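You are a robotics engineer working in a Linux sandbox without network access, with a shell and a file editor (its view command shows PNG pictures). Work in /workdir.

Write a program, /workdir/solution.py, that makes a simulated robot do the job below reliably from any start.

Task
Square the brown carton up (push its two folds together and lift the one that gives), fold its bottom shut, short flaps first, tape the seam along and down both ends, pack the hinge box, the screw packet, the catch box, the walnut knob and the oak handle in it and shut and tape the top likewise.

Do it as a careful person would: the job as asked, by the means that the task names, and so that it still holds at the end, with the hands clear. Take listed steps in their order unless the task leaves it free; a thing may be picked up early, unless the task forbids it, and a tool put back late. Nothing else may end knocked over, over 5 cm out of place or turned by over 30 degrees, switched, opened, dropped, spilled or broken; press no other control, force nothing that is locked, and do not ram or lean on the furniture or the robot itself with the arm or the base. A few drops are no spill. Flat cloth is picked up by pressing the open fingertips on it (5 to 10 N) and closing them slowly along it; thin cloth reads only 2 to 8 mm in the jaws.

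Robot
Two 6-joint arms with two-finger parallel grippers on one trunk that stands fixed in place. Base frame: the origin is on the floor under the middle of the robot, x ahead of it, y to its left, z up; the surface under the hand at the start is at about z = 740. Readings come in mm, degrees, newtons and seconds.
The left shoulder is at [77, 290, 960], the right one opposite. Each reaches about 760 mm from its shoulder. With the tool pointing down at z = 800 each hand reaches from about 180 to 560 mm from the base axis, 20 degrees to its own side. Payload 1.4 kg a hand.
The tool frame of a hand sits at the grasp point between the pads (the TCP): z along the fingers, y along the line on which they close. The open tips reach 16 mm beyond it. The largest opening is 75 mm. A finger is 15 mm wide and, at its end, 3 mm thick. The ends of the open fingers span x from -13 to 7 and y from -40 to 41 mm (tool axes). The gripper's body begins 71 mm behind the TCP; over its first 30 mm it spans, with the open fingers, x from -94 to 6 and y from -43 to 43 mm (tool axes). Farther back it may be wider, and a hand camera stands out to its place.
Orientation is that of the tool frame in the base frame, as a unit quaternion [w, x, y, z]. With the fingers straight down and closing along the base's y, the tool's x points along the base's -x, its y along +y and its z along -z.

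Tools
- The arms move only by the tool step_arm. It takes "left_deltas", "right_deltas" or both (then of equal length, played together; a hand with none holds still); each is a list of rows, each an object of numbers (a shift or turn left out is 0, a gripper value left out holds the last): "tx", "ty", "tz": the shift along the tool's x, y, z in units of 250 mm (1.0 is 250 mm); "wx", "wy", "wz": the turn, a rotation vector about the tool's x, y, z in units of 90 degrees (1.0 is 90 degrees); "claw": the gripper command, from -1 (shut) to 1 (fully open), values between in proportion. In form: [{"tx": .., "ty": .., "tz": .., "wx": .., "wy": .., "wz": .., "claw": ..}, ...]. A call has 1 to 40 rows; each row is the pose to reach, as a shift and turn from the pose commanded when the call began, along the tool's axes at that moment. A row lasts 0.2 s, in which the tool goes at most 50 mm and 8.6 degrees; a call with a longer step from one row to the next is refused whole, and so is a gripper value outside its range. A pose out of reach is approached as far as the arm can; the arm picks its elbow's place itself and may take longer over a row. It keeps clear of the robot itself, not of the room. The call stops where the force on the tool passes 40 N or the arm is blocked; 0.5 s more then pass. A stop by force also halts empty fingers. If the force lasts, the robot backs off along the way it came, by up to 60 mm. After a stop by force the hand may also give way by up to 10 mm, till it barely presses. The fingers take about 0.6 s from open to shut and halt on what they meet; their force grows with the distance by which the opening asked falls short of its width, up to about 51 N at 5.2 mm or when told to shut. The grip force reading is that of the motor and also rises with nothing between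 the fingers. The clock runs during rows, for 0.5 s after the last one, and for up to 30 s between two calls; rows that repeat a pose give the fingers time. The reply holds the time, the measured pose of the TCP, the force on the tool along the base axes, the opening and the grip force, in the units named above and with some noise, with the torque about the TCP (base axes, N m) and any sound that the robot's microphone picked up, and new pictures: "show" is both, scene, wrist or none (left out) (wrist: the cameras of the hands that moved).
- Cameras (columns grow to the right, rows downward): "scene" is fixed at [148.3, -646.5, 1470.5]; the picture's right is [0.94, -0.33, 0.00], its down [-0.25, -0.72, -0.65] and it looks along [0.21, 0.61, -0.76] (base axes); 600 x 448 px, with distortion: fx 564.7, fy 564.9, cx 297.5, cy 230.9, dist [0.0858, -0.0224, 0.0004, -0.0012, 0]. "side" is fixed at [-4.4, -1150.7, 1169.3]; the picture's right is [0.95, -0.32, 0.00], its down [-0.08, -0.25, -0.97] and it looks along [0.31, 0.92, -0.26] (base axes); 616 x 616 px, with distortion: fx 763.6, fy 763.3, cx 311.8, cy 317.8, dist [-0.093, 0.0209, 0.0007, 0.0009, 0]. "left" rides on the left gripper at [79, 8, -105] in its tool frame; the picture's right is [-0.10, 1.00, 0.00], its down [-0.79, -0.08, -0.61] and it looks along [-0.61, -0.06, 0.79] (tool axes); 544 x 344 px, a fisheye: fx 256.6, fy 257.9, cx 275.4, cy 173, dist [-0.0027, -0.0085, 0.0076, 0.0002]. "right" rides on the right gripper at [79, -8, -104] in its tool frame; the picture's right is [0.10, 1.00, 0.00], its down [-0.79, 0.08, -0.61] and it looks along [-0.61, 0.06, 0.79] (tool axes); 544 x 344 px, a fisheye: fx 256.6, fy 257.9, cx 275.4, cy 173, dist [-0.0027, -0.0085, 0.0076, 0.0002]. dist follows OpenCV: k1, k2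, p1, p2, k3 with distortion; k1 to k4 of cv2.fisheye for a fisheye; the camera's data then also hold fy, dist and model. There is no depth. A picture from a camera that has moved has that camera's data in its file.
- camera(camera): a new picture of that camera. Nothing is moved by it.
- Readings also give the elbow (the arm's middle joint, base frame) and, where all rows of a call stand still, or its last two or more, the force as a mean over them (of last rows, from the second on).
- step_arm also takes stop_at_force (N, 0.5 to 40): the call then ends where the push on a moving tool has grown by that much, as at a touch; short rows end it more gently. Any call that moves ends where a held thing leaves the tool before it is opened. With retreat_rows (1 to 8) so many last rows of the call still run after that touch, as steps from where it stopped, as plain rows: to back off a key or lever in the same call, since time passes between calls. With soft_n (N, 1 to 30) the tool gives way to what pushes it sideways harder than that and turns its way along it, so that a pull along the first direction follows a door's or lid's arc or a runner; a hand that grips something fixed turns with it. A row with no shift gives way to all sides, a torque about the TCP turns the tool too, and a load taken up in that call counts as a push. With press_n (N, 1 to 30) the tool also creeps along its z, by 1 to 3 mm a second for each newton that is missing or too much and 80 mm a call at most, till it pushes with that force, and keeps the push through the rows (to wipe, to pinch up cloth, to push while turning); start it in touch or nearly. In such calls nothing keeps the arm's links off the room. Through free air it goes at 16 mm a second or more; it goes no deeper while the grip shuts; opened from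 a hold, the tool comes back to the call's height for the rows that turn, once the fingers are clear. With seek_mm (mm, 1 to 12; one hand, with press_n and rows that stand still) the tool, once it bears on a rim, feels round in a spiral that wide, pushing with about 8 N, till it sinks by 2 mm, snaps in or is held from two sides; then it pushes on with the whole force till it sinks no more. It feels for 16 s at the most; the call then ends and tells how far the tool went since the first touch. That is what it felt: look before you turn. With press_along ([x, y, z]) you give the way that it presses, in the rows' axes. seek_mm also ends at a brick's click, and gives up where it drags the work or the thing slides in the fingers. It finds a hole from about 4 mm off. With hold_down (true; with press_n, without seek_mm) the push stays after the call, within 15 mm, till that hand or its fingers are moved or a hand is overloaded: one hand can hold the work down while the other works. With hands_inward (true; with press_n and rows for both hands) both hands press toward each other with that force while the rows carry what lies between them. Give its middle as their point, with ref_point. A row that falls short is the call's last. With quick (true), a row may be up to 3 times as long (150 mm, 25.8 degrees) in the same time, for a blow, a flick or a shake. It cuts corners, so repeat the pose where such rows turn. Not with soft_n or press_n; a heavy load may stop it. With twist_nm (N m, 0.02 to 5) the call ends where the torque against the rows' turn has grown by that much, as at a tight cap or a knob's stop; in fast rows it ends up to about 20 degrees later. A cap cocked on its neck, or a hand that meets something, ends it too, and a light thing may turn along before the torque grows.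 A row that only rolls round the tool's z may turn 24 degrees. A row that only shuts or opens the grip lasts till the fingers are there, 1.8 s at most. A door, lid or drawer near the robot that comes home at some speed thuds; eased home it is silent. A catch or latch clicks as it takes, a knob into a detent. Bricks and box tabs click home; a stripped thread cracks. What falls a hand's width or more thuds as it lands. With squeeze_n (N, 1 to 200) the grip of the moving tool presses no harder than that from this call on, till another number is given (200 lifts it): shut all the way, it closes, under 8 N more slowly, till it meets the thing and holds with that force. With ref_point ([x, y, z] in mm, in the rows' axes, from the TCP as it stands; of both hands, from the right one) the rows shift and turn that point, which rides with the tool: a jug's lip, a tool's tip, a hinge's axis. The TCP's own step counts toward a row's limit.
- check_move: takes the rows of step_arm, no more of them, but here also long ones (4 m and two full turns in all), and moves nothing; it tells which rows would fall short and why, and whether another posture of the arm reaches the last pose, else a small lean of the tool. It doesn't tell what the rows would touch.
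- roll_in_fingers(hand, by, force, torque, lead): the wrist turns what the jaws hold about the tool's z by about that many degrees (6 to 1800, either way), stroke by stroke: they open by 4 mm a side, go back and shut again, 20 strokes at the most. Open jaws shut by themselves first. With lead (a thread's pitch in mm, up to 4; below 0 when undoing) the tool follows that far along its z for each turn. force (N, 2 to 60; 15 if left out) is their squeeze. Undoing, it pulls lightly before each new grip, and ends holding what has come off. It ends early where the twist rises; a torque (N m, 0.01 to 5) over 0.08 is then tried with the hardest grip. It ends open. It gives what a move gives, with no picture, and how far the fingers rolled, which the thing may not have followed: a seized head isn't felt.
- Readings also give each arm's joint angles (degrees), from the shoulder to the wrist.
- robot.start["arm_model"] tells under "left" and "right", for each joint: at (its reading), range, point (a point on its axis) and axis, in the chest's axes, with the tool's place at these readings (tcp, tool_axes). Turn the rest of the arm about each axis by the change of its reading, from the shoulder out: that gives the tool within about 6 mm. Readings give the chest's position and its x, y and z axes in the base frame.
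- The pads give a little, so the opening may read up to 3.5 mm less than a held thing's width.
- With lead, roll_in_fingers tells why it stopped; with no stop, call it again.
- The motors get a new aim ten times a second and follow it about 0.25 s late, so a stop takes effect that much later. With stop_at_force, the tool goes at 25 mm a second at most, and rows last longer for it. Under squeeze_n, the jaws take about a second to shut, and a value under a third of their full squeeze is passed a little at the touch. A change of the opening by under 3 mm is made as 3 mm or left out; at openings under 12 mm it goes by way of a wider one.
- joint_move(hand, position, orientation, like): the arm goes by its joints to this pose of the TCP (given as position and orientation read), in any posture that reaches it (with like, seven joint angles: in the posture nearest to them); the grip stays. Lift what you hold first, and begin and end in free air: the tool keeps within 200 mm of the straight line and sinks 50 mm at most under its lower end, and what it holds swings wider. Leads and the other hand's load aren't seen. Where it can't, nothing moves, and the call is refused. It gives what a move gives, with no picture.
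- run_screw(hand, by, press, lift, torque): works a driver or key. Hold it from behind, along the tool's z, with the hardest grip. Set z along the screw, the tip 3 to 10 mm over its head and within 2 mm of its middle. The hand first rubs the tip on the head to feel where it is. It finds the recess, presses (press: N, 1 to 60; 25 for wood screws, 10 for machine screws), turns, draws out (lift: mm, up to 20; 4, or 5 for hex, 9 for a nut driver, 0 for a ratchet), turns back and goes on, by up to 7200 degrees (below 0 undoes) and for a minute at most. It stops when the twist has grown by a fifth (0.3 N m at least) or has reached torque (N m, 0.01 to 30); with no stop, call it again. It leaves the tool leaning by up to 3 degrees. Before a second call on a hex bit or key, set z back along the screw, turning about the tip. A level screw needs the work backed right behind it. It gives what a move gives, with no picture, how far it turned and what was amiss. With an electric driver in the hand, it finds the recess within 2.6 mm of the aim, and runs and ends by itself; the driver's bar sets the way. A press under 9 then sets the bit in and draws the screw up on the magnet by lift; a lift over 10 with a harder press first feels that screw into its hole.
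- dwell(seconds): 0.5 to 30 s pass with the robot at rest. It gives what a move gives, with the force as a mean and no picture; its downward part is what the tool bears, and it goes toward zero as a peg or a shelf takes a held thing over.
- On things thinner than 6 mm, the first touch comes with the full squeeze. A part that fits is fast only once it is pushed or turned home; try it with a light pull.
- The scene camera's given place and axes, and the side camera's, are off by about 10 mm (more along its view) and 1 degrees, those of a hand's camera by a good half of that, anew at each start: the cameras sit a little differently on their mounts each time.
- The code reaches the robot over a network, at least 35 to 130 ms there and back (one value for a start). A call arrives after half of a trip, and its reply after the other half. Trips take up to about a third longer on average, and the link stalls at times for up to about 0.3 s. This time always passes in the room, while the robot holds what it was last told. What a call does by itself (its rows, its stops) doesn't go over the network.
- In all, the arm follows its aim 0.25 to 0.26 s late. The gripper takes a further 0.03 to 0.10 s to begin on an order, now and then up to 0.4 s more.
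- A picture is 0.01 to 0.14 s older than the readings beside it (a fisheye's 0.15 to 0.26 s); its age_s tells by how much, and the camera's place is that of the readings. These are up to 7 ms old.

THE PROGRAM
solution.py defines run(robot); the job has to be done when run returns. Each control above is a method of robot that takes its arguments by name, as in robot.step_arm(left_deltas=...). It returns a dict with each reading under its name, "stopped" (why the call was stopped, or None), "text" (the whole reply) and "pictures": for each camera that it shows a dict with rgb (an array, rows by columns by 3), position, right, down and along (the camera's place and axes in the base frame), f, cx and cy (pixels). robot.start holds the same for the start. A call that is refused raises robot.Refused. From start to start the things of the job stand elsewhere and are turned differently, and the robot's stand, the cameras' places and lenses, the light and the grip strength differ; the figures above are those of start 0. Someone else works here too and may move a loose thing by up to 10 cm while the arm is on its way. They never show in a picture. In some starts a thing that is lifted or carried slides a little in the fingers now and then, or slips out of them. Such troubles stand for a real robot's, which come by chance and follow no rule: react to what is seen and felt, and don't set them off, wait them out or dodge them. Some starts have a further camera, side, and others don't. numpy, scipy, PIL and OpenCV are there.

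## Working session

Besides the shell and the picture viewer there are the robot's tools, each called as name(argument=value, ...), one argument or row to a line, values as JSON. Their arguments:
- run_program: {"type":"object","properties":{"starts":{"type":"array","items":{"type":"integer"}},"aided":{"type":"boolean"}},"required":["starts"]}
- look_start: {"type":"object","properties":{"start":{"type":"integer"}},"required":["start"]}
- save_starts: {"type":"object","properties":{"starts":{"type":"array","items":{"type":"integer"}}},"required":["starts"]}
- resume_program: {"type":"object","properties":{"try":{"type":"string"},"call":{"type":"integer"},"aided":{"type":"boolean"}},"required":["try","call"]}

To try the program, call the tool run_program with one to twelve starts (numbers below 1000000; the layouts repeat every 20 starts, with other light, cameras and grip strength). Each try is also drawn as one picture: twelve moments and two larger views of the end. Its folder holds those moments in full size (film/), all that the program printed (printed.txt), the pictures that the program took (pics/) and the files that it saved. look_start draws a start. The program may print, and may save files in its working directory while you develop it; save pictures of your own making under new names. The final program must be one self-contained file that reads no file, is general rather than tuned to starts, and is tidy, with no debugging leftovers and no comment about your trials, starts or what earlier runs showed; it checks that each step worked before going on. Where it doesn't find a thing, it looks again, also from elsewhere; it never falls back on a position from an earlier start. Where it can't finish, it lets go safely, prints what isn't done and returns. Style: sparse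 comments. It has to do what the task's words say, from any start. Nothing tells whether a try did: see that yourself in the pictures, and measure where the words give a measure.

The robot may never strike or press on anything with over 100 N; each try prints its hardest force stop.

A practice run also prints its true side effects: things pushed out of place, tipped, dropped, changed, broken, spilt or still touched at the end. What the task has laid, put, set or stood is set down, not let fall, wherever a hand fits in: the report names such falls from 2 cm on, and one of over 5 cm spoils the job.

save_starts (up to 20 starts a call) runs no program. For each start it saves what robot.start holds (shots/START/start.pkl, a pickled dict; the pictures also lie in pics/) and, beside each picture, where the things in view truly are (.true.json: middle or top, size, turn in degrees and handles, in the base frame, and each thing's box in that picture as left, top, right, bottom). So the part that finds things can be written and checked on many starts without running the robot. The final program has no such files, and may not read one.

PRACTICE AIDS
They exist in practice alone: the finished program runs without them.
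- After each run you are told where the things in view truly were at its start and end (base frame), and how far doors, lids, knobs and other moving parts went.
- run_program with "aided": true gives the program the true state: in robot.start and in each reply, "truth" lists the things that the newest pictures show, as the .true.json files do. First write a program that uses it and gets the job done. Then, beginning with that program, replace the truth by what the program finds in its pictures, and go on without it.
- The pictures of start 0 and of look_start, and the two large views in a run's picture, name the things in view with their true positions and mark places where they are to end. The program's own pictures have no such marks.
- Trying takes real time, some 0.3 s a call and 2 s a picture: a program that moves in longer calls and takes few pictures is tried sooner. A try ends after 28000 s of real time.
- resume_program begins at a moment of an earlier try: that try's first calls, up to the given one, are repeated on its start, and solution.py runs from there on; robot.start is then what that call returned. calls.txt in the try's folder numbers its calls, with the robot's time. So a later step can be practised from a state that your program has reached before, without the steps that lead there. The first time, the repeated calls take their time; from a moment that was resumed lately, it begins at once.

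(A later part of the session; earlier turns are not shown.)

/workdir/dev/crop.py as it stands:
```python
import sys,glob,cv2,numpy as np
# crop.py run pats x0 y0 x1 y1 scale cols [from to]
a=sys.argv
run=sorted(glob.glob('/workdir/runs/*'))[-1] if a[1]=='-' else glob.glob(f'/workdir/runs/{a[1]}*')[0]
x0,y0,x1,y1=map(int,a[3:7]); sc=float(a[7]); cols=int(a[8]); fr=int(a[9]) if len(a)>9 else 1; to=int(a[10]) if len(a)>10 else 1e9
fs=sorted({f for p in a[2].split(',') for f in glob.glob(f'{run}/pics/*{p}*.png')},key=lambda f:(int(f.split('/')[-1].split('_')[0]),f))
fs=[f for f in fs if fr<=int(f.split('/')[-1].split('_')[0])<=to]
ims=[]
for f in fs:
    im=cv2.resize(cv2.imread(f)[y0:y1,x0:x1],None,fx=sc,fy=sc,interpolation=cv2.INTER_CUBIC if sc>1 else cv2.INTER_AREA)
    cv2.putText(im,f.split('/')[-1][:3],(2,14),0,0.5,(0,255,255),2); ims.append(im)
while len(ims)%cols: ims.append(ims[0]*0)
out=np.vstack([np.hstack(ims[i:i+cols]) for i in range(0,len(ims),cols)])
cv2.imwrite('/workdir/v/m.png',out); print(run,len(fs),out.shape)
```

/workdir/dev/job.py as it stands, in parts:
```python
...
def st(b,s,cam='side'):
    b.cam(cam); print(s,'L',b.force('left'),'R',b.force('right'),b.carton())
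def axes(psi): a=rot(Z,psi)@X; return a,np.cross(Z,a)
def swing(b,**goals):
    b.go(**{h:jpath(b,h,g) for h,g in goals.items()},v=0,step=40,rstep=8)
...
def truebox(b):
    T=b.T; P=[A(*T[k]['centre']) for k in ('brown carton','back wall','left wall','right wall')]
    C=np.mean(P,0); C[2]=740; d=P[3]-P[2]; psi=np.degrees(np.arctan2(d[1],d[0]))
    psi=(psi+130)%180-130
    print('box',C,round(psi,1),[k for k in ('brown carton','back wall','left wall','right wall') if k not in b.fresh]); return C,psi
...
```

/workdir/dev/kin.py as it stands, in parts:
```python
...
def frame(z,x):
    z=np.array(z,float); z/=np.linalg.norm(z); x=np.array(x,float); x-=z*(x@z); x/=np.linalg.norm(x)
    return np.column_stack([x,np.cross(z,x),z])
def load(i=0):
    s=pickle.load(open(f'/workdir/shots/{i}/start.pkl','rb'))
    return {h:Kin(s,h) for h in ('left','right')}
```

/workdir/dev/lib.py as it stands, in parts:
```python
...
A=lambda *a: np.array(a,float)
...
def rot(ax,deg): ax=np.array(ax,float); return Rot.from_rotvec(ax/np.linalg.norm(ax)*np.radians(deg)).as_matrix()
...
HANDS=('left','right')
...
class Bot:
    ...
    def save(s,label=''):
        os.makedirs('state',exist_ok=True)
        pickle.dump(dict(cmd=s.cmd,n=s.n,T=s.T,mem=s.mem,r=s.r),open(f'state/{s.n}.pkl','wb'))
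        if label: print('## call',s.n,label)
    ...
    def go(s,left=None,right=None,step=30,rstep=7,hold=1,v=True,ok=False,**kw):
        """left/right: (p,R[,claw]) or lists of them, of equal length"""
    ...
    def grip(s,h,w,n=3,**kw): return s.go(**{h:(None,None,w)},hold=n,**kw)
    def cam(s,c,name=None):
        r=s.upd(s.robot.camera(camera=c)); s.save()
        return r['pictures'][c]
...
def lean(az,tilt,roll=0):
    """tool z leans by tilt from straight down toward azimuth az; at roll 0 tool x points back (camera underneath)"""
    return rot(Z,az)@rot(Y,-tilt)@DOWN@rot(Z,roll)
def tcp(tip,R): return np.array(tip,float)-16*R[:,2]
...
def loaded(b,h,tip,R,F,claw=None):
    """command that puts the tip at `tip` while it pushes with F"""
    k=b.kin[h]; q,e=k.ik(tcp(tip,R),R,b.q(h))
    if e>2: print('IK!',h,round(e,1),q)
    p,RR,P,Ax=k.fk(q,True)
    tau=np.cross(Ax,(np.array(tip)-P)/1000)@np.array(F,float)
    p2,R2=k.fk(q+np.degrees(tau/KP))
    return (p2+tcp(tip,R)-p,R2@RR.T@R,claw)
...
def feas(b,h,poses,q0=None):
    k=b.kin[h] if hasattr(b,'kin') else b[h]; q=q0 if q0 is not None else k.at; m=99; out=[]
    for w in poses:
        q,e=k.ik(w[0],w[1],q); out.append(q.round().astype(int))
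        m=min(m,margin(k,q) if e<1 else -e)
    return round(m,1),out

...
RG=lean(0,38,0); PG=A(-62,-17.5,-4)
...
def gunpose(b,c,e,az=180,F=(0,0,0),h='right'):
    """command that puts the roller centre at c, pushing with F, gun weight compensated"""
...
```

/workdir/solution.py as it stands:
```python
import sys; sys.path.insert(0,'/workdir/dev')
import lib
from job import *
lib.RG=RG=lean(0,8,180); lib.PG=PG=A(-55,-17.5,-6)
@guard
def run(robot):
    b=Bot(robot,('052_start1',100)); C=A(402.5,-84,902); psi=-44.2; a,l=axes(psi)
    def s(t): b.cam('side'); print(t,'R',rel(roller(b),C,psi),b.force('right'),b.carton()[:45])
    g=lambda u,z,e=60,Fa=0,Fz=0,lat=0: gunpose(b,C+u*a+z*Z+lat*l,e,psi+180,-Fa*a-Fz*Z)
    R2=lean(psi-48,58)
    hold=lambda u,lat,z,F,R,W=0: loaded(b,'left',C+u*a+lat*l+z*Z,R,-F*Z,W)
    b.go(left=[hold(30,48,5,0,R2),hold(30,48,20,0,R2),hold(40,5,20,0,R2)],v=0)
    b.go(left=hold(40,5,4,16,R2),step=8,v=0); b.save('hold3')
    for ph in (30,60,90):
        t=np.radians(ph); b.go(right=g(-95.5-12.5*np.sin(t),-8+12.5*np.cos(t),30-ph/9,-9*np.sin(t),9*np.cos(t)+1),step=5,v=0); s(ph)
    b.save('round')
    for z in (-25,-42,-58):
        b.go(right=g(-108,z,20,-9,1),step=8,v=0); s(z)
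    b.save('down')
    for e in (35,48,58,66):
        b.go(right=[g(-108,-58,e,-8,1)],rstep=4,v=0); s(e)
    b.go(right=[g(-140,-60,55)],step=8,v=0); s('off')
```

resume_program(
  try="052_start1",
  call=100,
  aided=true,
)

```text
start 1: the program ran to its end; ended at 204 s after 24 calls; force stops 0; side effects: fit carton back bottom is still touched; fit gun is still touched; picture: runs/053_start1/film.png
truly, at the start (base frame, mm): brown carton middle [423.0, -116.0, 742.0], turned -93.0 degrees; hinge box middle [612.0, 183.0, 761.0], turned -51.0 degrees; brown carton inside top [381.0, -114.0, 808.0], turned -93.0 degrees; screw packet middle [549.0, 113.0, 763.0], turned -40.0 degrees; catch box middle [477.0, 187.0, 759.0], turned -47.0 degrees; walnut knob middle [535.0, 262.0, 765.0], turned -135.0 degrees; oak handle middle [441.0, 288.0, 760.0], turned -129.0 degrees; brown carton front bottom flap middle [342.0, -112.0, 742.0], turned to 0.0 degrees (shut 90.0, open 0.0); brown carton left bottom flap middle [347.0, -82.0, 748.0], turned to 0.0 degrees (shut 90.0, open 0.0); brown carton back bottom flap middle [335.0, -241.0, 750.0], turned to 0.0 degrees (shut 90.0, open 0.0); brown carton left wall middle [424.0, -86.0, 748.0], turned to 2.0 degrees (shut 90.0, open 0.0); brown carton back wall middle [417.0, -245.0, 750.0], turned to 178.0 degrees (shut 90.0, open 0.0); brown carton right bottom flap middle [338.0, -272.0, 744.0], turned to -0.0 degrees (shut 90.0, open 0.0); brown carton right wall middle [415.0, -276.0, 744.0], turned to 2.0 degrees (shut 90.0, open 0.0); brown carton left top flap middle [502.0, -89.0, 748.0], turned to 0.0 degrees (shut 90.0, open 0.0); brown carton front top flap middle [504.0, -120.0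, 742.0], turned to 0.0 degrees (shut 90.0, open 0.0)
truly, at the end (base frame, mm): brown carton middle [352.0, -129.0, 854.0], turned -45.0 degrees; hinge box middle [612.0, 183.0, 761.0], turned -51.0 degrees; brown carton inside top [400.0, -82.0, 896.0], turned -45.0 degrees; screw packet middle [549.0, 113.0, 763.0], turned -40.0 degrees; catch box middle [477.0, 187.0, 759.0], turned -47.0 degrees; walnut knob middle [535.0, 262.0, 765.0], turned -135.0 degrees; oak handle middle [441.0, 288.0, 760.0], turned -129.0 degrees; brown carton right bottom flap middle [448.0, -129.0, 894.0], turned to 97.5 degrees (shut 90.0, open 0.0); brown carton back bottom flap middle [428.0, -63.0, 902.0], turned to 90.1 degrees (shut 90.0, open 0.0); brown carton front bottom flap middle [376.0, -106.0, 902.0], turned to 90.7 degrees (shut 90.0, open 0.0); blue tape gun middle [277.0, 25.0, 1036.0], turned -48.0 degrees; brown carton right wall middle [470.0, -153.0, 854.0], turned to 87.1 degrees (shut 90.0, open 0.0); brown carton back wall middle [452.0, -40.0, 854.0], turned to 92.9 degrees (shut 90.0, open 0.0); brown carton left bottom flap middle [356.0, -40.0, 892.0], turned to 100.7 degrees (shut 90.0, open 0.0); brown carton right top flap middle [470.0, -153.0, 777.0], turned to -0.0 degrees (shut 90.0, open 0.0); brown carton left wall middle [334.0, -15.0, 854.0], turned to 87.1 degrees (shut 90.0, open 0.0)
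truly, parts that move: brown carton front bottom flap turns from 90 (shut) to 0 (open) degrees: 0 at the start, 0 to 90.7 on the way, 90.7 at the end; brown carton left bottom flap turns from 90 (shut) to 0 (open) degrees: 0 at the start, 0 to 100.7 on the way, 100.7 at the end; brown carton back bottom flap turns from 90 (shut) to 0 (open) degrees: 0 at the start, 0 to 90.1 on the way, 90.1 at the end; brown carton left wall turns from 90 (shut) to 0 (open) degrees: 2 at the start, 2 to 87.1 on the way, 87.1 at the end; brown carton back wall turns from 90 (shut) to 0 (open) degrees: 178 at the start, 92.9 to 178 on the way, 92.9 at the end; brown carton right bottom flap turns from 90 (shut) to 0 (open) degrees: -0 at the start, -0 to 97.6 on the way, 97.5 at the end; brown carton right wall turns from 90 (shut) to 0 (open) degrees: 2 at the start, 2 to 87.1 on the way, 87.1 at the end; brown carton left top flap turns from 90 (shut) to 0 (open) degrees: 0 at the start, 0 to 0.9 on the way, 0.9 at the end
## call 102 hold3
30 R [-90.7  -9.2   3.8] [-0.1 -0.6  3.3]    C [353.0, -129.0, 854.0] yaw-45.0 tilt90 b
60 R [-79.3 -27.2   5.4] [ 0.5 -0.8 -0.2]    C [353.0, -129.0, 854.0] yaw-45.0 tilt90 b
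90 R [-77.1 -30.7   8.6] [-0.2 -2.2 -3.6]    C [353.0, -129.0, 854.0] yaw-45.0 tilt90 b
## call 108 round
-25 R [-72.9 -31.3   7. ] [-0.3  0.7  1.1]    C [353.0, -129.0, 854.0] yaw-45.0 tilt90 b
-42 R [-68.  -31.8   4.9] [-0.1 -0.8  3.2]    C [353.0, -129.0, 854.0] yaw-45.0 tilt90 b
-58 R [-65.  -32.7   1.1] [-0.5 -1.1  6. ]    C [353.0, -129.0, 854.0] yaw-45.0 tilt90 b
## call 114 down
35 R [-45.  -34.4   1.8] [-0.2  1.3  4.7]    C [353.0, -129.0, 854.0] yaw-45.0 tilt90 b
48 R [-26.3 -30.6  -0.2] [-0.9  2.5  7.2]    C [353.0, -129.0, 854.0] yaw-45.0 tilt90 b
58 R [-19.1 -19.4  -5.2] [-2.9  2.7  7.1]    C [353.0, -129.0, 854.0] yaw-45.0 tilt90 b
66 R [-34.    6.7  -8.3] [-7.6  3.8  9.6]    C [353.0, -129.0, 854.0] yaw-45.0 tilt90 b
off R [-94.1  11.7 -10.8] [ 0.1 -1.9 10.4]    C [352.0, -129.0, 854.0] yaw-45.0 tilt90 b
```

```bash
cd /workdir; python dev/crop.py - side 125 250 245 380 1.8 6 130
```

```text
/workdir/runs/053_start1 11 (468, 1296, 3)
```

View /workdir/v/m.png

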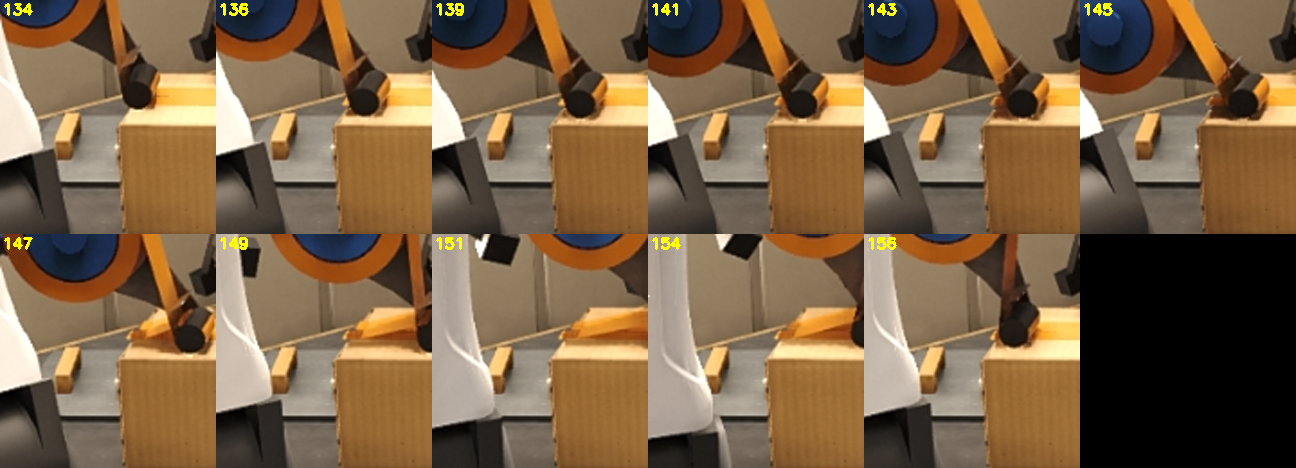

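```bash
cd /workdir; python - <<'EOF'
s=open('solution.py').read()
s=s.replace("'052_start1',100","'052_start1',102")
i=s.index("    for ph in"); j=s.index("    for z in")
s=s[:i]+"    b.go(right=g(-108,-15,18,-9,0),step=5); s('press'); b.save('press')\n"+s[j:]
s=s.replace("(-25,-42,-58)","(-35,-52)").replace("z,20,-9,1","z,18,-9,0").replace("-108,-58,e,-8,1","-108,-52,e,-7,0")
open('solution.py','w').write(s)
EOF
python dev/dry.py | cut -c1-150 | grep -i -E "infea|ik!|abort|error|call"
```

```text
## call 104 hold3
## call 106 press
## call 110 down
```

resume_program(
  try="052_start1",
  call=102,
  aided=true,
)

```text
start 1: the program ran to its end; ended at 202 s after 18 calls; force stops 0; side effects: fit carton back bottom is still touched; fit gun is still touched; picture: runs/054_start1/film.png
truly, at the start (base frame, mm): brown carton middle [423.0, -116.0, 742.0], turned -93.0 degrees; hinge box middle [612.0, 183.0, 761.0], turned -51.0 degrees; brown carton inside top [381.0, -114.0, 808.0], turned -93.0 degrees; screw packet middle [549.0, 113.0, 763.0], turned -40.0 degrees; catch box middle [477.0, 187.0, 759.0], turned -47.0 degrees; walnut knob middle [535.0, 262.0, 765.0], turned -135.0 degrees; oak handle middle [441.0, 288.0, 760.0], turned -129.0 degrees; brown carton front bottom flap middle [342.0, -112.0, 742.0], turned to 0.0 degrees (shut 90.0, open 0.0); brown carton left bottom flap middle [347.0, -82.0, 748.0], turned to 0.0 degrees (shut 90.0, open 0.0); brown carton back bottom flap middle [335.0, -241.0, 750.0], turned to 0.0 degrees (shut 90.0, open 0.0); brown carton left wall middle [424.0, -86.0, 748.0], turned to 2.0 degrees (shut 90.0, open 0.0); brown carton back wall middle [417.0, -245.0, 750.0], turned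 to 178.0 degrees (shut 90.0, open 0.0); brown carton right bottom flap middle [338.0, -272.0, 744.0], turned to -0.0 degrees (shut 90.0, open 0.0); brown carton right wall middle [415.0, -276.0, 744.0], turned to 2.0 degrees (shut 90.0, open 0.0); brown carton left top flap middle [502.0, -89.0, 748.0], turned to 0.0 degrees (shut 90.0, open 0.0); brown carton front top flap middle [504.0, -120.0, 742.0], turned to 0.0 degrees (shut 90.0, open 0.0)
truly, at the end (base frame, mm): brown carton middle [359.0, -144.0, 854.0], turned -41.0 degrees; hinge box middle [612.0, 183.0, 761.0], turned -51.0 degrees; brown carton inside top [403.0, -94.0, 896.0], turned -41.0 degrees; screw packet middle [549.0, 113.0, 763.0], turned -40.0 degrees; catch box middle [477.0, 187.0, 759.0], turned -47.0 degrees; walnut knob middle [535.0, 262.0, 765.0], turned -135.0 degrees; oak handle middle [441.0, 288.0, 760.0], turned -129.0 degrees; brown carton back bottom flap middle [430.0, -73.0, 902.0], turned to 90.0 degrees (shut 90.0, open 0.0); brown carton right bottom flap middle [455.0, -137.0, 894.0], turned to 97.5 degrees (shut 90.0, open 0.0); brown carton front bottom flap middle [381.0, -119.0, 902.0], turned to 90.6 degrees (shut 90.0, open 0.0); brown carton back wall middle [452.0, -48.0, 854.0], turned to 92.9 degrees (shut 90.0, open 0.0); blue tape gun middle [264.0, 45.0, 983.0], turned -39.0 degrees; brown carton right wall middle [479.0, -159.0, 854.0], turned to 87.1 degrees (shut 90.0, open 0.0); brown carton left bottom flap middle [356.0, -55.0, 893.0], turned to 99.3 degrees (shut 90.0, open 0.0); brown carton left wall middle [333.0, -32.0, 854.0], turned to 87.1 degrees (shut 90.0, open 0.0); brown carton back top flap middle [452.0, -48.0, 773.0], turned to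 0.4 degrees (shut 90.0, open 0.0)
truly, parts that move: brown carton front bottom flap turns from 90 (shut) to 0 (open) degrees: 0 at the start, 0 to 90.7 on the way, 90.6 at the end; brown carton left bottom flap turns from 90 (shut) to 0 (open) degrees: 0 at the start, 0 to 100.7 on the way, 99.3 at the end; brown carton back bottom flap turns from 90 (shut) to 0 (open) degrees: 0 at the start, 0 to 90 on the way, 90 at the end; brown carton left wall turns from 90 (shut) to 0 (open) degrees: 2 at the start, 2 to 87.1 on the way, 87.1 at the end; brown carton back wall turns from 90 (shut) to 0 (open) degrees: 178 at the start, 92.9 to 178 on the way, 92.9 at the end; brown carton right bottom flap turns from 90 (shut) to 0 (open) degrees: -0 at the start, -0 to 97.6 on the way, 97.5 at the end; brown carton right wall turns from 90 (shut) to 0 (open) degrees: 2 at the start, 2 to 87.1 on the way, 87.1 at the end; brown carton left top flap turns from 90 (shut) to 0 (open) degrees: 0 at the start, 0 to 0 on the way, 0 at the end
## call 104 hold3
105 go r p[207.2 107.6 970.1] e[ -9.8  12.7 -11.1] er[5.3 3.7 4.3] F[-3.4  2.5 -3.8] o21.8 g49.9 q[ 92  23 135 -62 146 -70] heard: rip
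press R [-96.3 -13.2 -13.8] [-3.4  2.5 -3.8]    C [359.0, -144.0, 854.0] yaw-41.0 tilt90 b
## call 106 press
107 go r p[207.2 108.5 952.2] e[-9.8 13.7 -8.8] er[5.4 3.3 4.5] F[-4.7  4.  -2.1] o21.8 g49.7 q[ 92  28 135 -68 146 -71] heard: rip
-35 R [-96.5 -11.6 -31. ] [-4.7  4.  -2.1]    C [359.0, -144.0, 854.0] yaw-41.0 tilt90 b
109 go r p[206.6 108.6 934.2] e[-10.4  13.9  -9.6] er[5.  3.3 4.6] F[-4.7  3.8 -2.8] o21.8 g49.9 q[ 92  31 135 -72 146 -71] heard: rip
-52 R [-96.6 -12.  -47.9] [-4.7  3.8 -2.8]    C [359.0, -144.0, 854.0] yaw-41.0 tilt90 b
## call 110 down
35 R [-94.8  -9.9 -48.4] [-3.3  4.9 -3.8]    C [359.0, -144.0, 854.0] yaw-41.0 tilt90 b
48 R [-93.1  -7.9 -50.4] [-3.4  4.5 -4.2]    C [359.0, -144.0, 854.0] yaw-41.0 tilt90 b
115 go r p[ 276.3   43.8 1027.4] e[-14.9  16.9 -11. ] er[5.  4.7 3.8] F[-4.   5.6 -2.1] o21.8 g49.7 q[ 74  -9 143 -36 124 -31] heard: snap
58 R [-94.2  -5.3 -50.6] [-4.   5.6 -2.1]    C [360.0, -144.0, 854.0] yaw-41.0 tilt90 b
66 R [-96.9  -0.8 -49.8] [-3.3  5.8 -3.3]    C [360.0, -143.0, 854.0] yaw-41.0 tilt90 b
off R [-143.2   -1.7  -63.5] [-0.7 -2.4 -3.6]    C [359.0, -144.0, 854.0] yaw-41.0 tilt90 b
```

```bash
cd /workdir; python dev/crop.py - side 125 250 245 380 2.2 4 132
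```

```text
/workdir/runs/054_start1 9 (858, 1056, 3)
```

View /workdir/v/m.png

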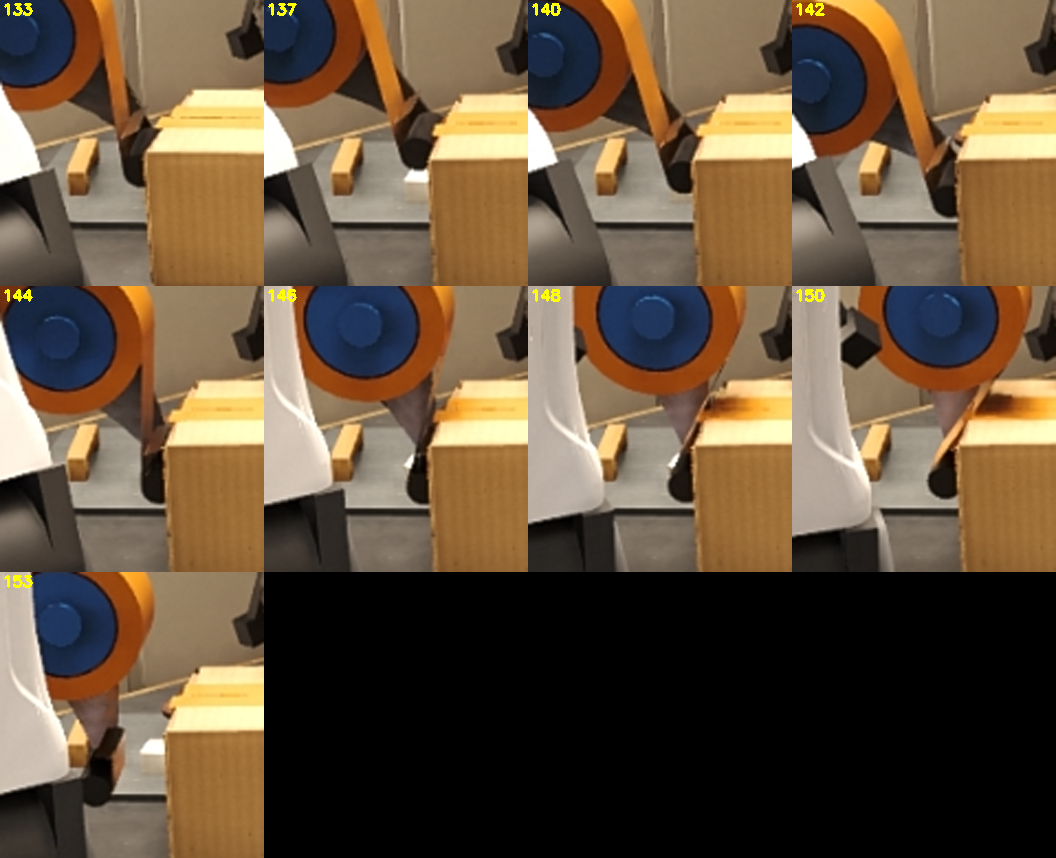

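```bash
cd /workdir; cat >> dev/job.py <<'EOF'
def quarter(b,C,psi,z0,z1,top,shift=0,F=7):
    """turn the box by 90 degrees about l between both hands; C is the grip point's ground place"""
    a,l=axes(psi); RL=lean(psi-48,62)
    def two(ws,**kw):
        L=[];R=[]
        for u,z,th,gap,f in ws:
            P=A(C[0],C[1],740+z)+u*a; RR=rot(l,th)@lean(psi+90,58)
            L.append(loaded(b,'left',P+gap*l,RL,-f*l,0)); R.append(loaded(b,'right',P-gap*l,RR,f*l,75))
        b.go(left=L,right=R,v=0,**kw)
    two([(0,z0+10,-45,110,0),(0,z0,-45,85,0)]); two([(0,z0,-45,67,0),(0,z0,-45,67,F)],step=6); st(b,'squeezed')
    two([(0,top,-45,67,F)],step=10); st(b,'lifted')
    for th in (0,45):
        two([(shift*(t+45)/90,top,t,67,F) for t in (th-30,th-15,th)],step=15,rstep=5); st(b,th)
    two([(shift,z1+2,45,67,F)],step=8); st(b,'down')
    two([(shift,z1+2,45,67,0),(shift,z1+10,45,110,0)],step=8); st(b,'free'); b.save('quarter')
EOF
cat > solution.py <<'EOF'
import sys; sys.path.insert(0,'/workdir/dev')
import lib
from job import *
lib.RG=RG=lean(0,8,180); lib.PG=PG=A(-55,-17.5,-6)
@guard
def run(robot):
    b=Bot(robot,('054_start1',120)); C=A(405,-95,902); psi=-41; a,l=axes(psi)
    g=lambda u,z,e=60,Fa=0,Fz=0,lat=0: gunpose(b,C+u*a+z*Z+lat*l,e,psi+180,-Fa*a-Fz*Z)
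    R2=lean(psi-48,58)
    b.go(left=[(tcp(C+40*a+20*l+30*Z,R2),R2),(A(480,130,960),lean(-60,50))],v=0)
    b.go(right=[g(-130,50,60),g(100,50,70,lat=-100)],v=0)
    G=rot(Z,22); p=A(438,-567,769)+G@PG; R=G@RG
    swing(b,right=(p+A(0,0,140),R)); b.go(right=(p+3*Z,R),step=10,v=0); b.grip('right',60,v=0); b.go(right=(p+120*Z,R),v=0); b.cam('right')
    swing(b,right=(A(290,-260,900),lean(46,58))); b.cam('side'); b.save('gun back'); C,psi=truebox(b)
    quarter(b,C,psi,114,96,160,20); quarter(b,C+20*axes(psi)[0],psi,96,50,120,-20)
EOF
python dev/dry.py | cut -c1-150 | grep -i -E "infea|ik!|abort|error|call|go"
```

```text
121 go l [480. 130. 960.] q[ 13  15 102  24  56 -35] 
122 go r [ 397. -208. 1163.] q[ -4 -30 126   1  40 -30] 
123 go r [ 394. -604.  903.] q[-50  36  77  65  82 108] 
124 go r [ 394. -604.  766.] q[-50  47  90  40  82 108] 
125 go r [ 394. -604.  766.] q[-50  47  90  40  82 108] 
126 go r [ 394. -604.  883.] q[-50  37  80  61  82 108] 
128 go r [ 290. -260.  900.] q[-17 -32 159  17  41 -46] 
## call 129 gun back
INFEASIBLE right -5.4 [(2, array([  6, -41, 172,  -7,  64, -38]))] [ 38   5 176 -68 102 -45] [ 336.5 -166.2  860. ]
ABORT
```

```bash
cd /workdir; python - <<'EOF'
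import sys; sys.path.insert(0,'dev')
from job import *
K=load(0)
for C in (A(400,-85,740),A(340,-40,740),A(430,-170,740),A(340,-120,740),A(460,-60,740)):
  psi=-44; a,l=axes(psi); o=''
  for k in (55,62):
    ws=[]
    for z,th,gap in ((125,-45,135),(114,-45,96),(145,-45,96),(145,0,96),(145,45,96),(66,45,96),(66,-45,96),(100,0,96),(50,45,96),(60,45,135)):
        R=rot(a,th)@lean(psi,k); ws.append((tcp(C+z*Z-gap*a,R),R))
    o+=f" L{k} {feas(K,'left',ws)[0]}"
  for d in (40,50,60):
    R=lean(psi+180-d,60); o+=f" R{d} {feas(K,'right',[(tcp(C+z*Z+gap*a,R),R) for z,gap in ((125,135),(145,96),(50,96),(60,135))])[0]}"
  print(C,o)
EOF
```

```text
[400. -85. 740.]  L55 22.0 L62 14.1 R40 12.7 R50 28.1 R60 30.3
[340. -40. 740.]  L55 5.7 L62 -3.1 R40 25.1 R50 29.1 R60 33.4
[ 430. -170.  740.]  L55 38.9 L62 25.9 R40 -23.4 R50 7.7 R60 28.0
[ 340. -120.  740.]  L55 15.4 L62 6.7 R40 3.0 R50 20.7 R60 28.6
[460. -60. 740.]  L55 28.7 L62 12.5 R40 -2.3 R50 28.4 R60 31.5
```

```bash
cd /workdir; python - <<'EOF'
s=open('dev/job.py').read(); s=s[:s.index('def quarter')]
s+='''def edgeon(az,tilt,n):
    R=lean(az,tilt); x=np.cross(n,R[:,2]); return frame(R[:,2],x*np.sign(x@R[:,0]))
def quarter(b,C,psi,z0,z1,top,shift=0,F=7):
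    """turn the box by 90 degrees about its seam between both hands; C is the grip point's ground place"""
    a,l=axes(psi); RR=edgeon(psi+130,60,a)
    def two(ws,sw=False,**kw):
        L=[];R=[]
        for v,z,th,gap,f in ws:
            P=A(C[0],C[1],740+z)+v*l; RL=rot(a,-th)@lean(psi,58)
            L.append(loaded(b,'left',P-gap*a,RL,f*a,75)); R.append(loaded(b,'right',P+gap*a,RR,-f*a,0))
        if sw: swing(b,left=L[0],right=R[0])
        else: b.go(left=L,right=R,v=0,**kw)
    two([(0,z0+10,-45,140,0)],True); two([(0,z0,-45,115,0)]); two([(0,z0,-45,96,0),(0,z0,-45,96,F)],step=6); st(b,'squeezed')
    two([(0,top,-45,96,F)],step=10); st(b,'lifted')
    for th in (0,45):
        two([(shift*(t+45)/90,top,t,96,F) for t in (th-30,th-15,th)],step=15,rstep=5); st(b,th)
    two([(shift,z1+2,45,96,F)],step=8); st(b,'down')
    two([(shift,z1+2,45,96,0),(shift,z1+10,45,135,0)],step=8); st(b,'free'); b.save('quarter')
'''
open('dev/job.py','w').write(s)
s=open('solution.py').read(); s=s[:s.index('    swing(b,right=(A(290')]
s+='''    swing(b,right=(A(470,-330,900),lean(60,50)),left=(A(330,120,960),lean(-45,50))); b.cam('side'); b.save('gun back'); C,psi=truebox(b)
    quarter(b,C,psi,114,66,142,20); quarter(b,C+20*axes(psi)[1],psi,66,50,95,-20)
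'''
open('solution.py','w').write(s)
EOF
python dev/dry.py | cut -c1-150 | grep -i -E "infea|ik!|abort|error|call"; sed -i 's/def st(b,s,cam=.side.):/def st(b,s,cam="side",n=44):/; s/b.force(.right.),b.carton())$/b.force("right"),b.carton()[:n])/' dev/job.py; head -4 dev/job.py
```

```text
## call 129 gun back
## call 143 quarter
## call 157 quarter
from lib import *
def st(b,s,cam="side",n=44):
    b.cam(cam); print(s,'L',b.force('left'),'R',b.force("right"),b.carton()[:n])
def axes(psi): a=rot(Z,psi)@X; return a,np.cross(Z,a)
```

resume_program(
  try="054_start1",
  call=120,
  aided=true,
)

```text
start 1: the program ran to its end; ended at 269 s after 37 calls; force stops 0; side effects: none; picture: runs/055_start1/film.png
truly, at the start (base frame, mm): brown carton middle [423.0, -116.0, 742.0], turned -93.0 degrees; hinge box middle [612.0, 183.0, 761.0], turned -51.0 degrees; brown carton inside top [381.0, -114.0, 808.0], turned -93.0 degrees; screw packet middle [549.0, 113.0, 763.0], turned -40.0 degrees; catch box middle [477.0, 187.0, 759.0], turned -47.0 degrees; walnut knob middle [535.0, 262.0, 765.0], turned -135.0 degrees; oak handle middle [441.0, 288.0, 760.0], turned -129.0 degrees; brown carton front bottom flap middle [342.0, -112.0, 742.0], turned to 0.0 degrees (shut 90.0, open 0.0); brown carton left bottom flap middle [347.0, -82.0, 748.0], turned to 0.0 degrees (shut 90.0, open 0.0); brown carton back bottom flap middle [335.0, -241.0, 750.0], turned to 0.0 degrees (shut 90.0, open 0.0); brown carton left wall middle [424.0, -86.0, 748.0], turned to 2.0 degrees (shut 90.0, open 0.0); brown carton back wall middle [417.0, -245.0, 750.0], turned to 178.0 degrees (shut 90.0, open 0.0); brown carton right bottom flap middle [338.0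, -272.0, 744.0], turned to -0.0 degrees (shut 90.0, open 0.0); brown carton right wall middle [415.0, -276.0, 744.0], turned to 2.0 degrees (shut 90.0, open 0.0); brown carton left top flap middle [502.0, -89.0, 748.0], turned to 0.0 degrees (shut 90.0, open 0.0); brown carton front top flap middle [504.0, -120.0, 742.0], turned to 0.0 degrees (shut 90.0, open 0.0)
truly, at the end (base frame, mm): brown carton middle [449.0, -44.0, 875.0], turned -42.0 degrees; hinge box middle [612.0, 183.0, 761.0], turned -51.0 degrees; brown carton inside top [477.0, -13.0, 809.0], turned -42.0 degrees; walnut knob middle [535.0, 262.0, 765.0], turned -135.0 degrees; brown carton right top flap middle [471.0, -168.0, 809.0], turned to 1.4 degrees (shut 90.0, open 0.0); brown carton left top flap middle [328.0, -40.0, 808.0], turned to 1.4 degrees (shut 90.0, open 0.0); brown carton left wall middle [379.0, 18.0, 808.0], turned to 87.1 degrees (shut 90.0, open 0.0); brown carton right wall middle [523.0, -111.0, 808.0], turned to 87.1 degrees (shut 90.0, open 0.0); brown carton left bottom flap middle [430.0, 26.0, 810.0], turned to 96.7 degrees (shut 90.0, open 0.0); brown carton right bottom flap middle [526.0, -59.0, 807.0], turned to 96.4 degrees (shut 90.0, open 0.0); brown carton back top flap middle [399.0, -109.0, 742.0], turned to 1.0 degrees (shut 90.0, open 0.0); brown carton front top flap middle [395.0, -105.0, 875.0], turned to 0.2 degrees (shut 90.0, open 0.0); brown carton back wall middle [454.0, -49.0, 742.0], turned to 92.9 degrees (shut 90.0, open 0.0); brown carton front bottom flap middle [481.0, -9.0, 842.0], turned to 90.5 degrees (shut 90.0, open 0.0); brown carton back bottom flap middle [486.0, -13.0, 775.0], turned to 90.0 degrees (shut 90.0, open 0.0);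 carton leaflet middle [742.0, -228.0, 873.0], turned -83.0 degrees
truly, parts that move: brown carton front bottom flap turns from 90 (shut) to 0 (open) degrees: 0 at the start, 0 to 90.7 on the way, 90.5 at the end; brown carton left bottom flap turns from 90 (shut) to 0 (open) degrees: 0 at the start, 0 to 99.3 on the way, 96.7 at the end; brown carton back bottom flap turns from 90 (shut) to 0 (open) degrees: 0 at the start, 0 to 90 on the way, 90 at the end; brown carton left wall turns from 90 (shut) to 0 (open) degrees: 2 at the start, 2 to 87.1 on the way, 87.1 at the end; brown carton back wall turns from 90 (shut) to 0 (open) degrees: 178 at the start, 92.9 to 178 on the way, 92.9 at the end; brown carton right bottom flap turns from 90 (shut) to 0 (open) degrees: -0 at the start, -0 to 97.6 on the way, 96.4 at the end; brown carton right wall turns from 90 (shut) to 0 (open) degrees: 2 at the start, 2 to 87.1 on the way, 87.1 at the end; brown carton left top flap turns from 90 (shut) to 0 (open) degrees: 0 at the start, 0 to 11 on the way, 1.4 at the end
## call 129 gun back
box [405.8 -95.8 740. ] -41.0 []
squeezed L [-6.4  5.8  0.3] R [ 9.2 -6.8  1.9]    C [363.0, -149.0, 855.0] yaw-38.0 tilt90 
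lifted L [-6.8  5.2 -1.5] R [ 6.  -5.9 -2. ]    C [362.0, -149.0, 880.0] yaw-38.0 tilt89 
0 L [-5.7  3.6 -1. ] R [ 5.6 -5.  -0.4]    C [368.0, -140.0, 869.0] yaw-39.0 tilt83 
45 L [-7.   5.   1.4] R [ 4.7 -5.7 -0.4]    C [375.0, -137.0, 869.0] yaw-36.0 tilt83 
down L [-6.7  5.3  0.4] R [ 5.3 -4.1  3.2]    C [376.0, -136.0, 854.0] yaw-37.0 tilt90 
free L [-0.8 -1.  -1.1] R [-3.5  0.9  0.6]    C [374.0, -135.0, 854.0] yaw-38.0 tilt90 
## call 143 quarter
squeezed L [-5.3  5.6 -1.4] R [ 5.2 -5.9 -0.2]    C [377.0, -132.0, 860.0] yaw-40.0 tilt90 
lifted L [-4.4  3.9  0.1] R [ 5.1 -4.6 -0.5]    C [406.0, -105.0, 919.0] yaw-43.0 tilt122
0 L [-4.   4.  -1.6] R [ 7.5 -5.6  0.1]    C [402.0, -104.0, 918.0] yaw-45.0 tilt126
45 L [-5.3  5.2  2.3] R [ 8.7 -4.5  1.8]    C [391.0, -111.0, 914.0] yaw-38.0 tilt131
down L [-5.7  5.2  1.2] R [ 4.7 -4.8  1.1]    C [448.0, -45.0, 876.0] yaw-42.0 tilt180 
free L [-0.3  0.2  0.2] R [-2.   0.7  0.7]    C [449.0, -44.0, 875.0] yaw-42.0 tilt180 
## call 157 quarter
```

```bash
cd /workdir; python dev/crop.py - side 100 220 460 480 0.8 4 154
```

```text
/workdir/runs/055_start1 14 (832, 1152, 3)
```

View /workdir/v/m.png

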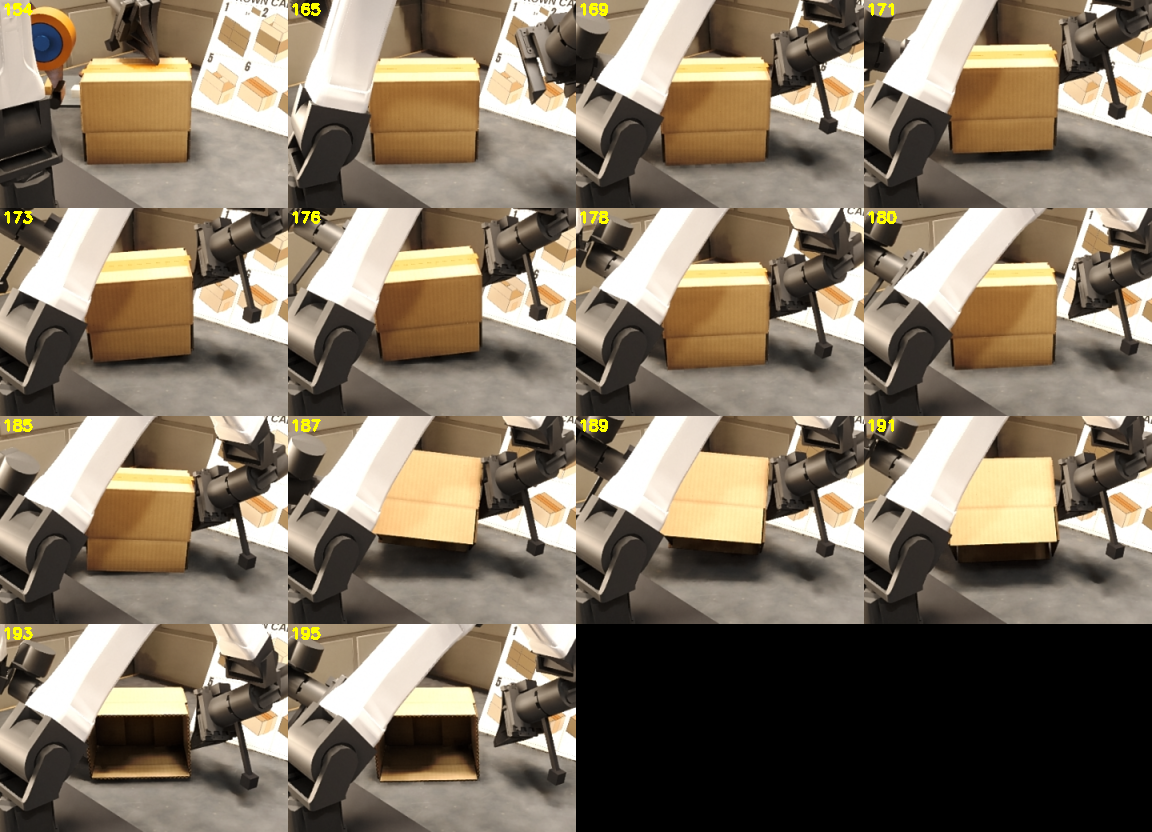

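```bash
cd /workdir; python - <<'EOF'
s=open('dev/job.py').read(); s=s[:s.index('def quarter')]
s+='''J1={'left':A(60,300,960),'right':A(60,-300,960)}
wrap=lambda d:(d+180)%360-180
def azim(v): return np.degrees(np.arctan2(v[1],v[0]))
def toward(h,P,az,lim):
    ar=azim(P-J1[h]); return ar+np.clip(wrap(az-ar),-lim,lim)
def ends(b,ws,sw=False,**kw):
    """ws: (P,psi,gap,squeeze,down) with P the middle between both tips"""
    W={h:[] for h in HANDS}
    for P,psi,gap,f,fz in ws:
        for h,az in (('left',psi),('right',psi+180)):
            n=axes(az)[0]; tip=P-gap*n
            W[h].append(loaded(b,h,tip,lean(toward(h,tip,az,68),64),f*n-fz*Z,0))
    if sw: swing(b,**{h:w[0] for h,w in W.items()})
    else: b.go(**W,v=0,**kw)
def turnover(b,C,psi,S,ps,E,pe,F=9):
    P=lambda C,z: A(C[0],C[1],740+z); l=axes(ps)[1]
    ends(b,[(P(C,125),psi,140,0,0)],True); ends(b,[(P(C,112),psi,115,0,0)]); ends(b,[(P(C,112),psi,96,0,0),(P(C,112),psi,96,F,0)],step=6); st(b,'squeezed')
    def slide(C0,p0,C1,p1,z):
        ends(b,[(P(C0+(C1-C0)*f,z),p0+(p1-p0)*f,96,F,0.5) for f in np.linspace(0,1,5)],step=12,rstep=4); st(b,'slid')
    def roll(C0,w,z):
        r=np.hypot(w,z); t0=np.arctan2(z,-w)
        for part in (np.linspace(0,.5,5),np.linspace(.625,1,4)):
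            ends(b,[(P(C0+l*(w+r*np.cos(t0-f*np.pi/2)),r*np.sin(t0-f*np.pi/2)),ps,96,F,2.5) for f in part],step=10); st(b,'rolled')
        return C0+l*(w+z)
    C1=S-80*l; slide(C,psi,C1,ps,112); C2=roll(C1,66,112)
    C3=S-40*l; slide(C2,ps,C3,ps,66); C4=roll(C3,51,66)
    slide(C4,ps,E,pe,51)
    ends(b,[(P(E,51),pe,96,0,0),(P(E,60),pe,135,0,0)],step=8); st(b,'free'); b.save('upright')
'''
open('dev/job.py','w').write(s)
EOF
cat > solution.py <<'EOF'
import sys; sys.path.insert(0,'/workdir/dev')
from job import *
@guard
def run(robot):
    b=Bot(robot,('055_start1',129)); turnover(b,A(405.8,-95.8,740),-41,A(430,-110,740),-90,A(380,-80,740),-112); truebox(b)
EOF
python dev/dry.py | cut -c1-150 | grep -i -E "infea|ik!|abort|error|call|go"
```

```text
130 go l [289.   5. 872.] q[ 58   3 155 -41 105   8] | r [ 509. -202.  872.] q[ -4  41  87  44  26 -81] 
131 go l [308. -11. 859.] q[ 56  11 151 -45 104   7] | r [ 491. -186.  859.] q[ -2  39  92  41  26 -82] 
132 go l [334. -36. 883.] q[ 55  14 146 -50 103   6] | r [ 454. -162.  864.] q[  0  38  96  47  23 -82] 
134 go l [350. -10. 871.] q[ 31  20 130 -20  37 -37] | r [ 347. -210.  868.] q[ -10   20  125   49   23 -104] 
136 go l [445.  -9. 878.] q[ 24  34 103   2  32 -45] | r [ 442. -210.  878.] q[ -7  30 105  45  23 -88] 
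138 go l [523. -10. 818.] q[ 21  55  78  10  30 -50] | r [ 519. -207.  818.] q[ -5  49  87  36  23 -80] 
140 go l [389. -10. 824.] q[ 28  34 122 -22  34 -40] | r [ 385. -209.  822.] q[ -8  31 120  35  22 -96] 
142 go l [448.  -9. 836.] q[ 24  40 105  -5  32 -45] | r [ 444. -210.  835.] q[ -7  36 107  36  23 -87] 
144 go l [503. -10. 804.] q[ 21  53  87   3  31 -49] | r [ 498. -208.  803.] q[ -6  48  94  32  23 -81] 
146 go l [412.  12. 808.] q[ 22  48  93  32  22 -81] | r [ 342. -174.  808.] q[  0  19 156 -34  30 -48] 
148 go l [434.  59. 807.] q[ 16  45  95  32  26 -83] | r [ 324. -219.  807.] q[-10  14 155 -11  28 -65] 
## call 149 upright
```

resume_program(
  try="055_start1",
  call=129,
  aided=true,
)

```text
start 1: the program ran to its end; ended at 264 s after 20 calls; force stops 0; side effects: fit catch is still touched; picture: runs/056_start1/film.png
truly, at the start (base frame, mm): brown carton middle [423.0, -116.0, 742.0], turned -93.0 degrees; hinge box middle [612.0, 183.0, 761.0], turned -51.0 degrees; brown carton inside top [381.0, -114.0, 808.0], turned -93.0 degrees; screw packet middle [549.0, 113.0, 763.0], turned -40.0 degrees; catch box middle [477.0, 187.0, 759.0], turned -47.0 degrees; walnut knob middle [535.0, 262.0, 765.0], turned -135.0 degrees; oak handle middle [441.0, 288.0, 760.0], turned -129.0 degrees; brown carton front bottom flap middle [342.0, -112.0, 742.0], turned to 0.0 degrees (shut 90.0, open 0.0); brown carton left bottom flap middle [347.0, -82.0, 748.0], turned to 0.0 degrees (shut 90.0, open 0.0); brown carton back bottom flap middle [335.0, -241.0, 750.0], turned to 0.0 degrees (shut 90.0, open 0.0); brown carton left wall middle [424.0, -86.0, 748.0], turned to 2.0 degrees (shut 90.0, open 0.0); brown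 carton back wall middle [417.0, -245.0, 750.0], turned to 178.0 degrees (shut 90.0, open 0.0); brown carton right bottom flap middle [338.0, -272.0, 744.0], turned to -0.0 degrees (shut 90.0, open 0.0); brown carton right wall middle [415.0, -276.0, 744.0], turned to 2.0 degrees (shut 90.0, open 0.0); brown carton left top flap middle [502.0, -89.0, 748.0], turned to 0.0 degrees (shut 90.0, open 0.0); brown carton front top flap middle [504.0, -120.0, 742.0], turned to 0.0 degrees (shut 90.0, open 0.0)
truly, at the end (base frame, mm): brown carton middle [248.0, -25.0, 854.0], turned -107.0 degrees; hinge box middle [612.0, 183.0, 761.0], turned -51.0 degrees; brown carton inside top [312.0, -44.0, 896.0], turned -107.0 degrees; screw packet middle [556.0, 103.0, 763.0], turned -37.0 degrees; catch box middle [486.0, 218.0, 759.0], turned -28.0 degrees; walnut knob middle [535.0, 262.0, 765.0], turned -135.0 degrees; oak handle middle [441.0, 288.0, 760.0], turned -129.0 degrees; brown carton right top flap middle [283.0, -140.0, 777.0], turned to 0.0 degrees (shut 90.0, open 0.0); brown carton right wall middle [283.0, -140.0, 854.0], turned to 87.0 degrees (shut 90.0, open 0.0); brown carton left wall middle [340.0, 45.0, 854.0], turned to 87.0 degrees (shut 90.0, open 0.0); brown carton back top flap middle [374.0, -70.0, 773.0], turned to 0.8 degrees (shut 90.0, open 0.0); brown carton right bottom flap middle [294.0, -109.0, 894.0], turned to 97.2 degrees (shut 90.0, open 0.0); brown carton back wall middle [374.0, -70.0, 854.0], turned to 93.0 degrees (shut 90.0, open 0.0); brown carton back bottom flap middle [343.0, -60.0, 902.0], turned to 90.0 degrees (shut 90.0, open 0.0); fittings board middle [515.0, 214.0, 744.0], turned -135.0 degrees; brown carton front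 bottom flap middle [280.0, -34.0, 902.0], turned to 90.5 degrees (shut 90.0, open 0.0)
truly, parts that move: brown carton front bottom flap turns from 90 (shut) to 0 (open) degrees: 0 at the start, 0 to 90.6 on the way, 90.5 at the end; brown carton left bottom flap turns from 90 (shut) to 0 (open) degrees: 0 at the start, 0 to 99.3 on the way, 97.1 at the end; brown carton back bottom flap turns from 90 (shut) to 0 (open) degrees: 0 at the start, 0 to 90 on the way, 90 at the end; brown carton left wall turns from 90 (shut) to 0 (open) degrees: 2 at the start, 2 to 87.1 on the way, 87 at the end; brown carton back wall turns from 90 (shut) to 0 (open) degrees: 178 at the start, 92.9 to 178 on the way, 93 at the end; brown carton right bottom flap turns from 90 (shut) to 0 (open) degrees: -0 at the start, -0 to 97.5 on the way, 97.2 at the end; brown carton right wall turns from 90 (shut) to 0 (open) degrees: 2 at the start, 2 to 87.1 on the way, 87 at the end; brown carton left top flap turns from 90 (shut) to 0 (open) degrees: 0 at the start, 0 to 0.9 on the way, 0.9 at the end
squeezed L [-9.4  7.4 -0.8] R [ 6.9 -6.5  0.5]    C [360.0, -146.0, 854.0] yaw-40.0 tilt90 
slid L [-0.8 10.5  0.5] R [  0.9 -10.3  -0.2]    C [316.0, -110.0, 854.0] yaw-88.0 tilt90 
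rolled L [-3.2  9.1  0.5] R [-2.2 -7.7 -0.1]    C [317.0, -101.0, 854.0] yaw-90.0 tilt90 
rolled L [-1.7  6.   0.1] R [-1.2 -6.   0.5]    C [393.0, -100.0, 854.0] yaw-91.0 tilt89 
slid L [ 1.7  7.4 -1. ] R [ 0.7 -7.8 -0.4]    C [258.0, -100.0, 855.0] yaw-91.0 tilt89 
rolled L [-2.2  6.1 -0.6] R [-1.4 -4.8 -0.2]    C [314.0, -100.0, 858.0] yaw-91.0 tilt84 
rolled L [-2.2  7.2  1.1] R [-2.8 -7.3  2.9]    C [373.0, -99.0, 862.0] yaw-92.0 tilt93 b
slid L [ 1.  -0.4 -1.1] R [ 0.7 -1.2 -1.3]    C [248.0, -24.0, 854.0] yaw-107.0 tilt89 
free L [ 1.5  0.2 -0.8] R [ 0.1  0.8 -1.8]    C [248.0, -25.0, 854.0] yaw-107.0 tilt90 
## call 149 upright
box [311.2 -47.5 740. ] -107.1 []
```

```bash
cd /workdir; python dev/crop.py - side 100 220 460 480 0.7 5 166
```

```text
/workdir/runs/056_start1 10 (364, 1260, 3)
```

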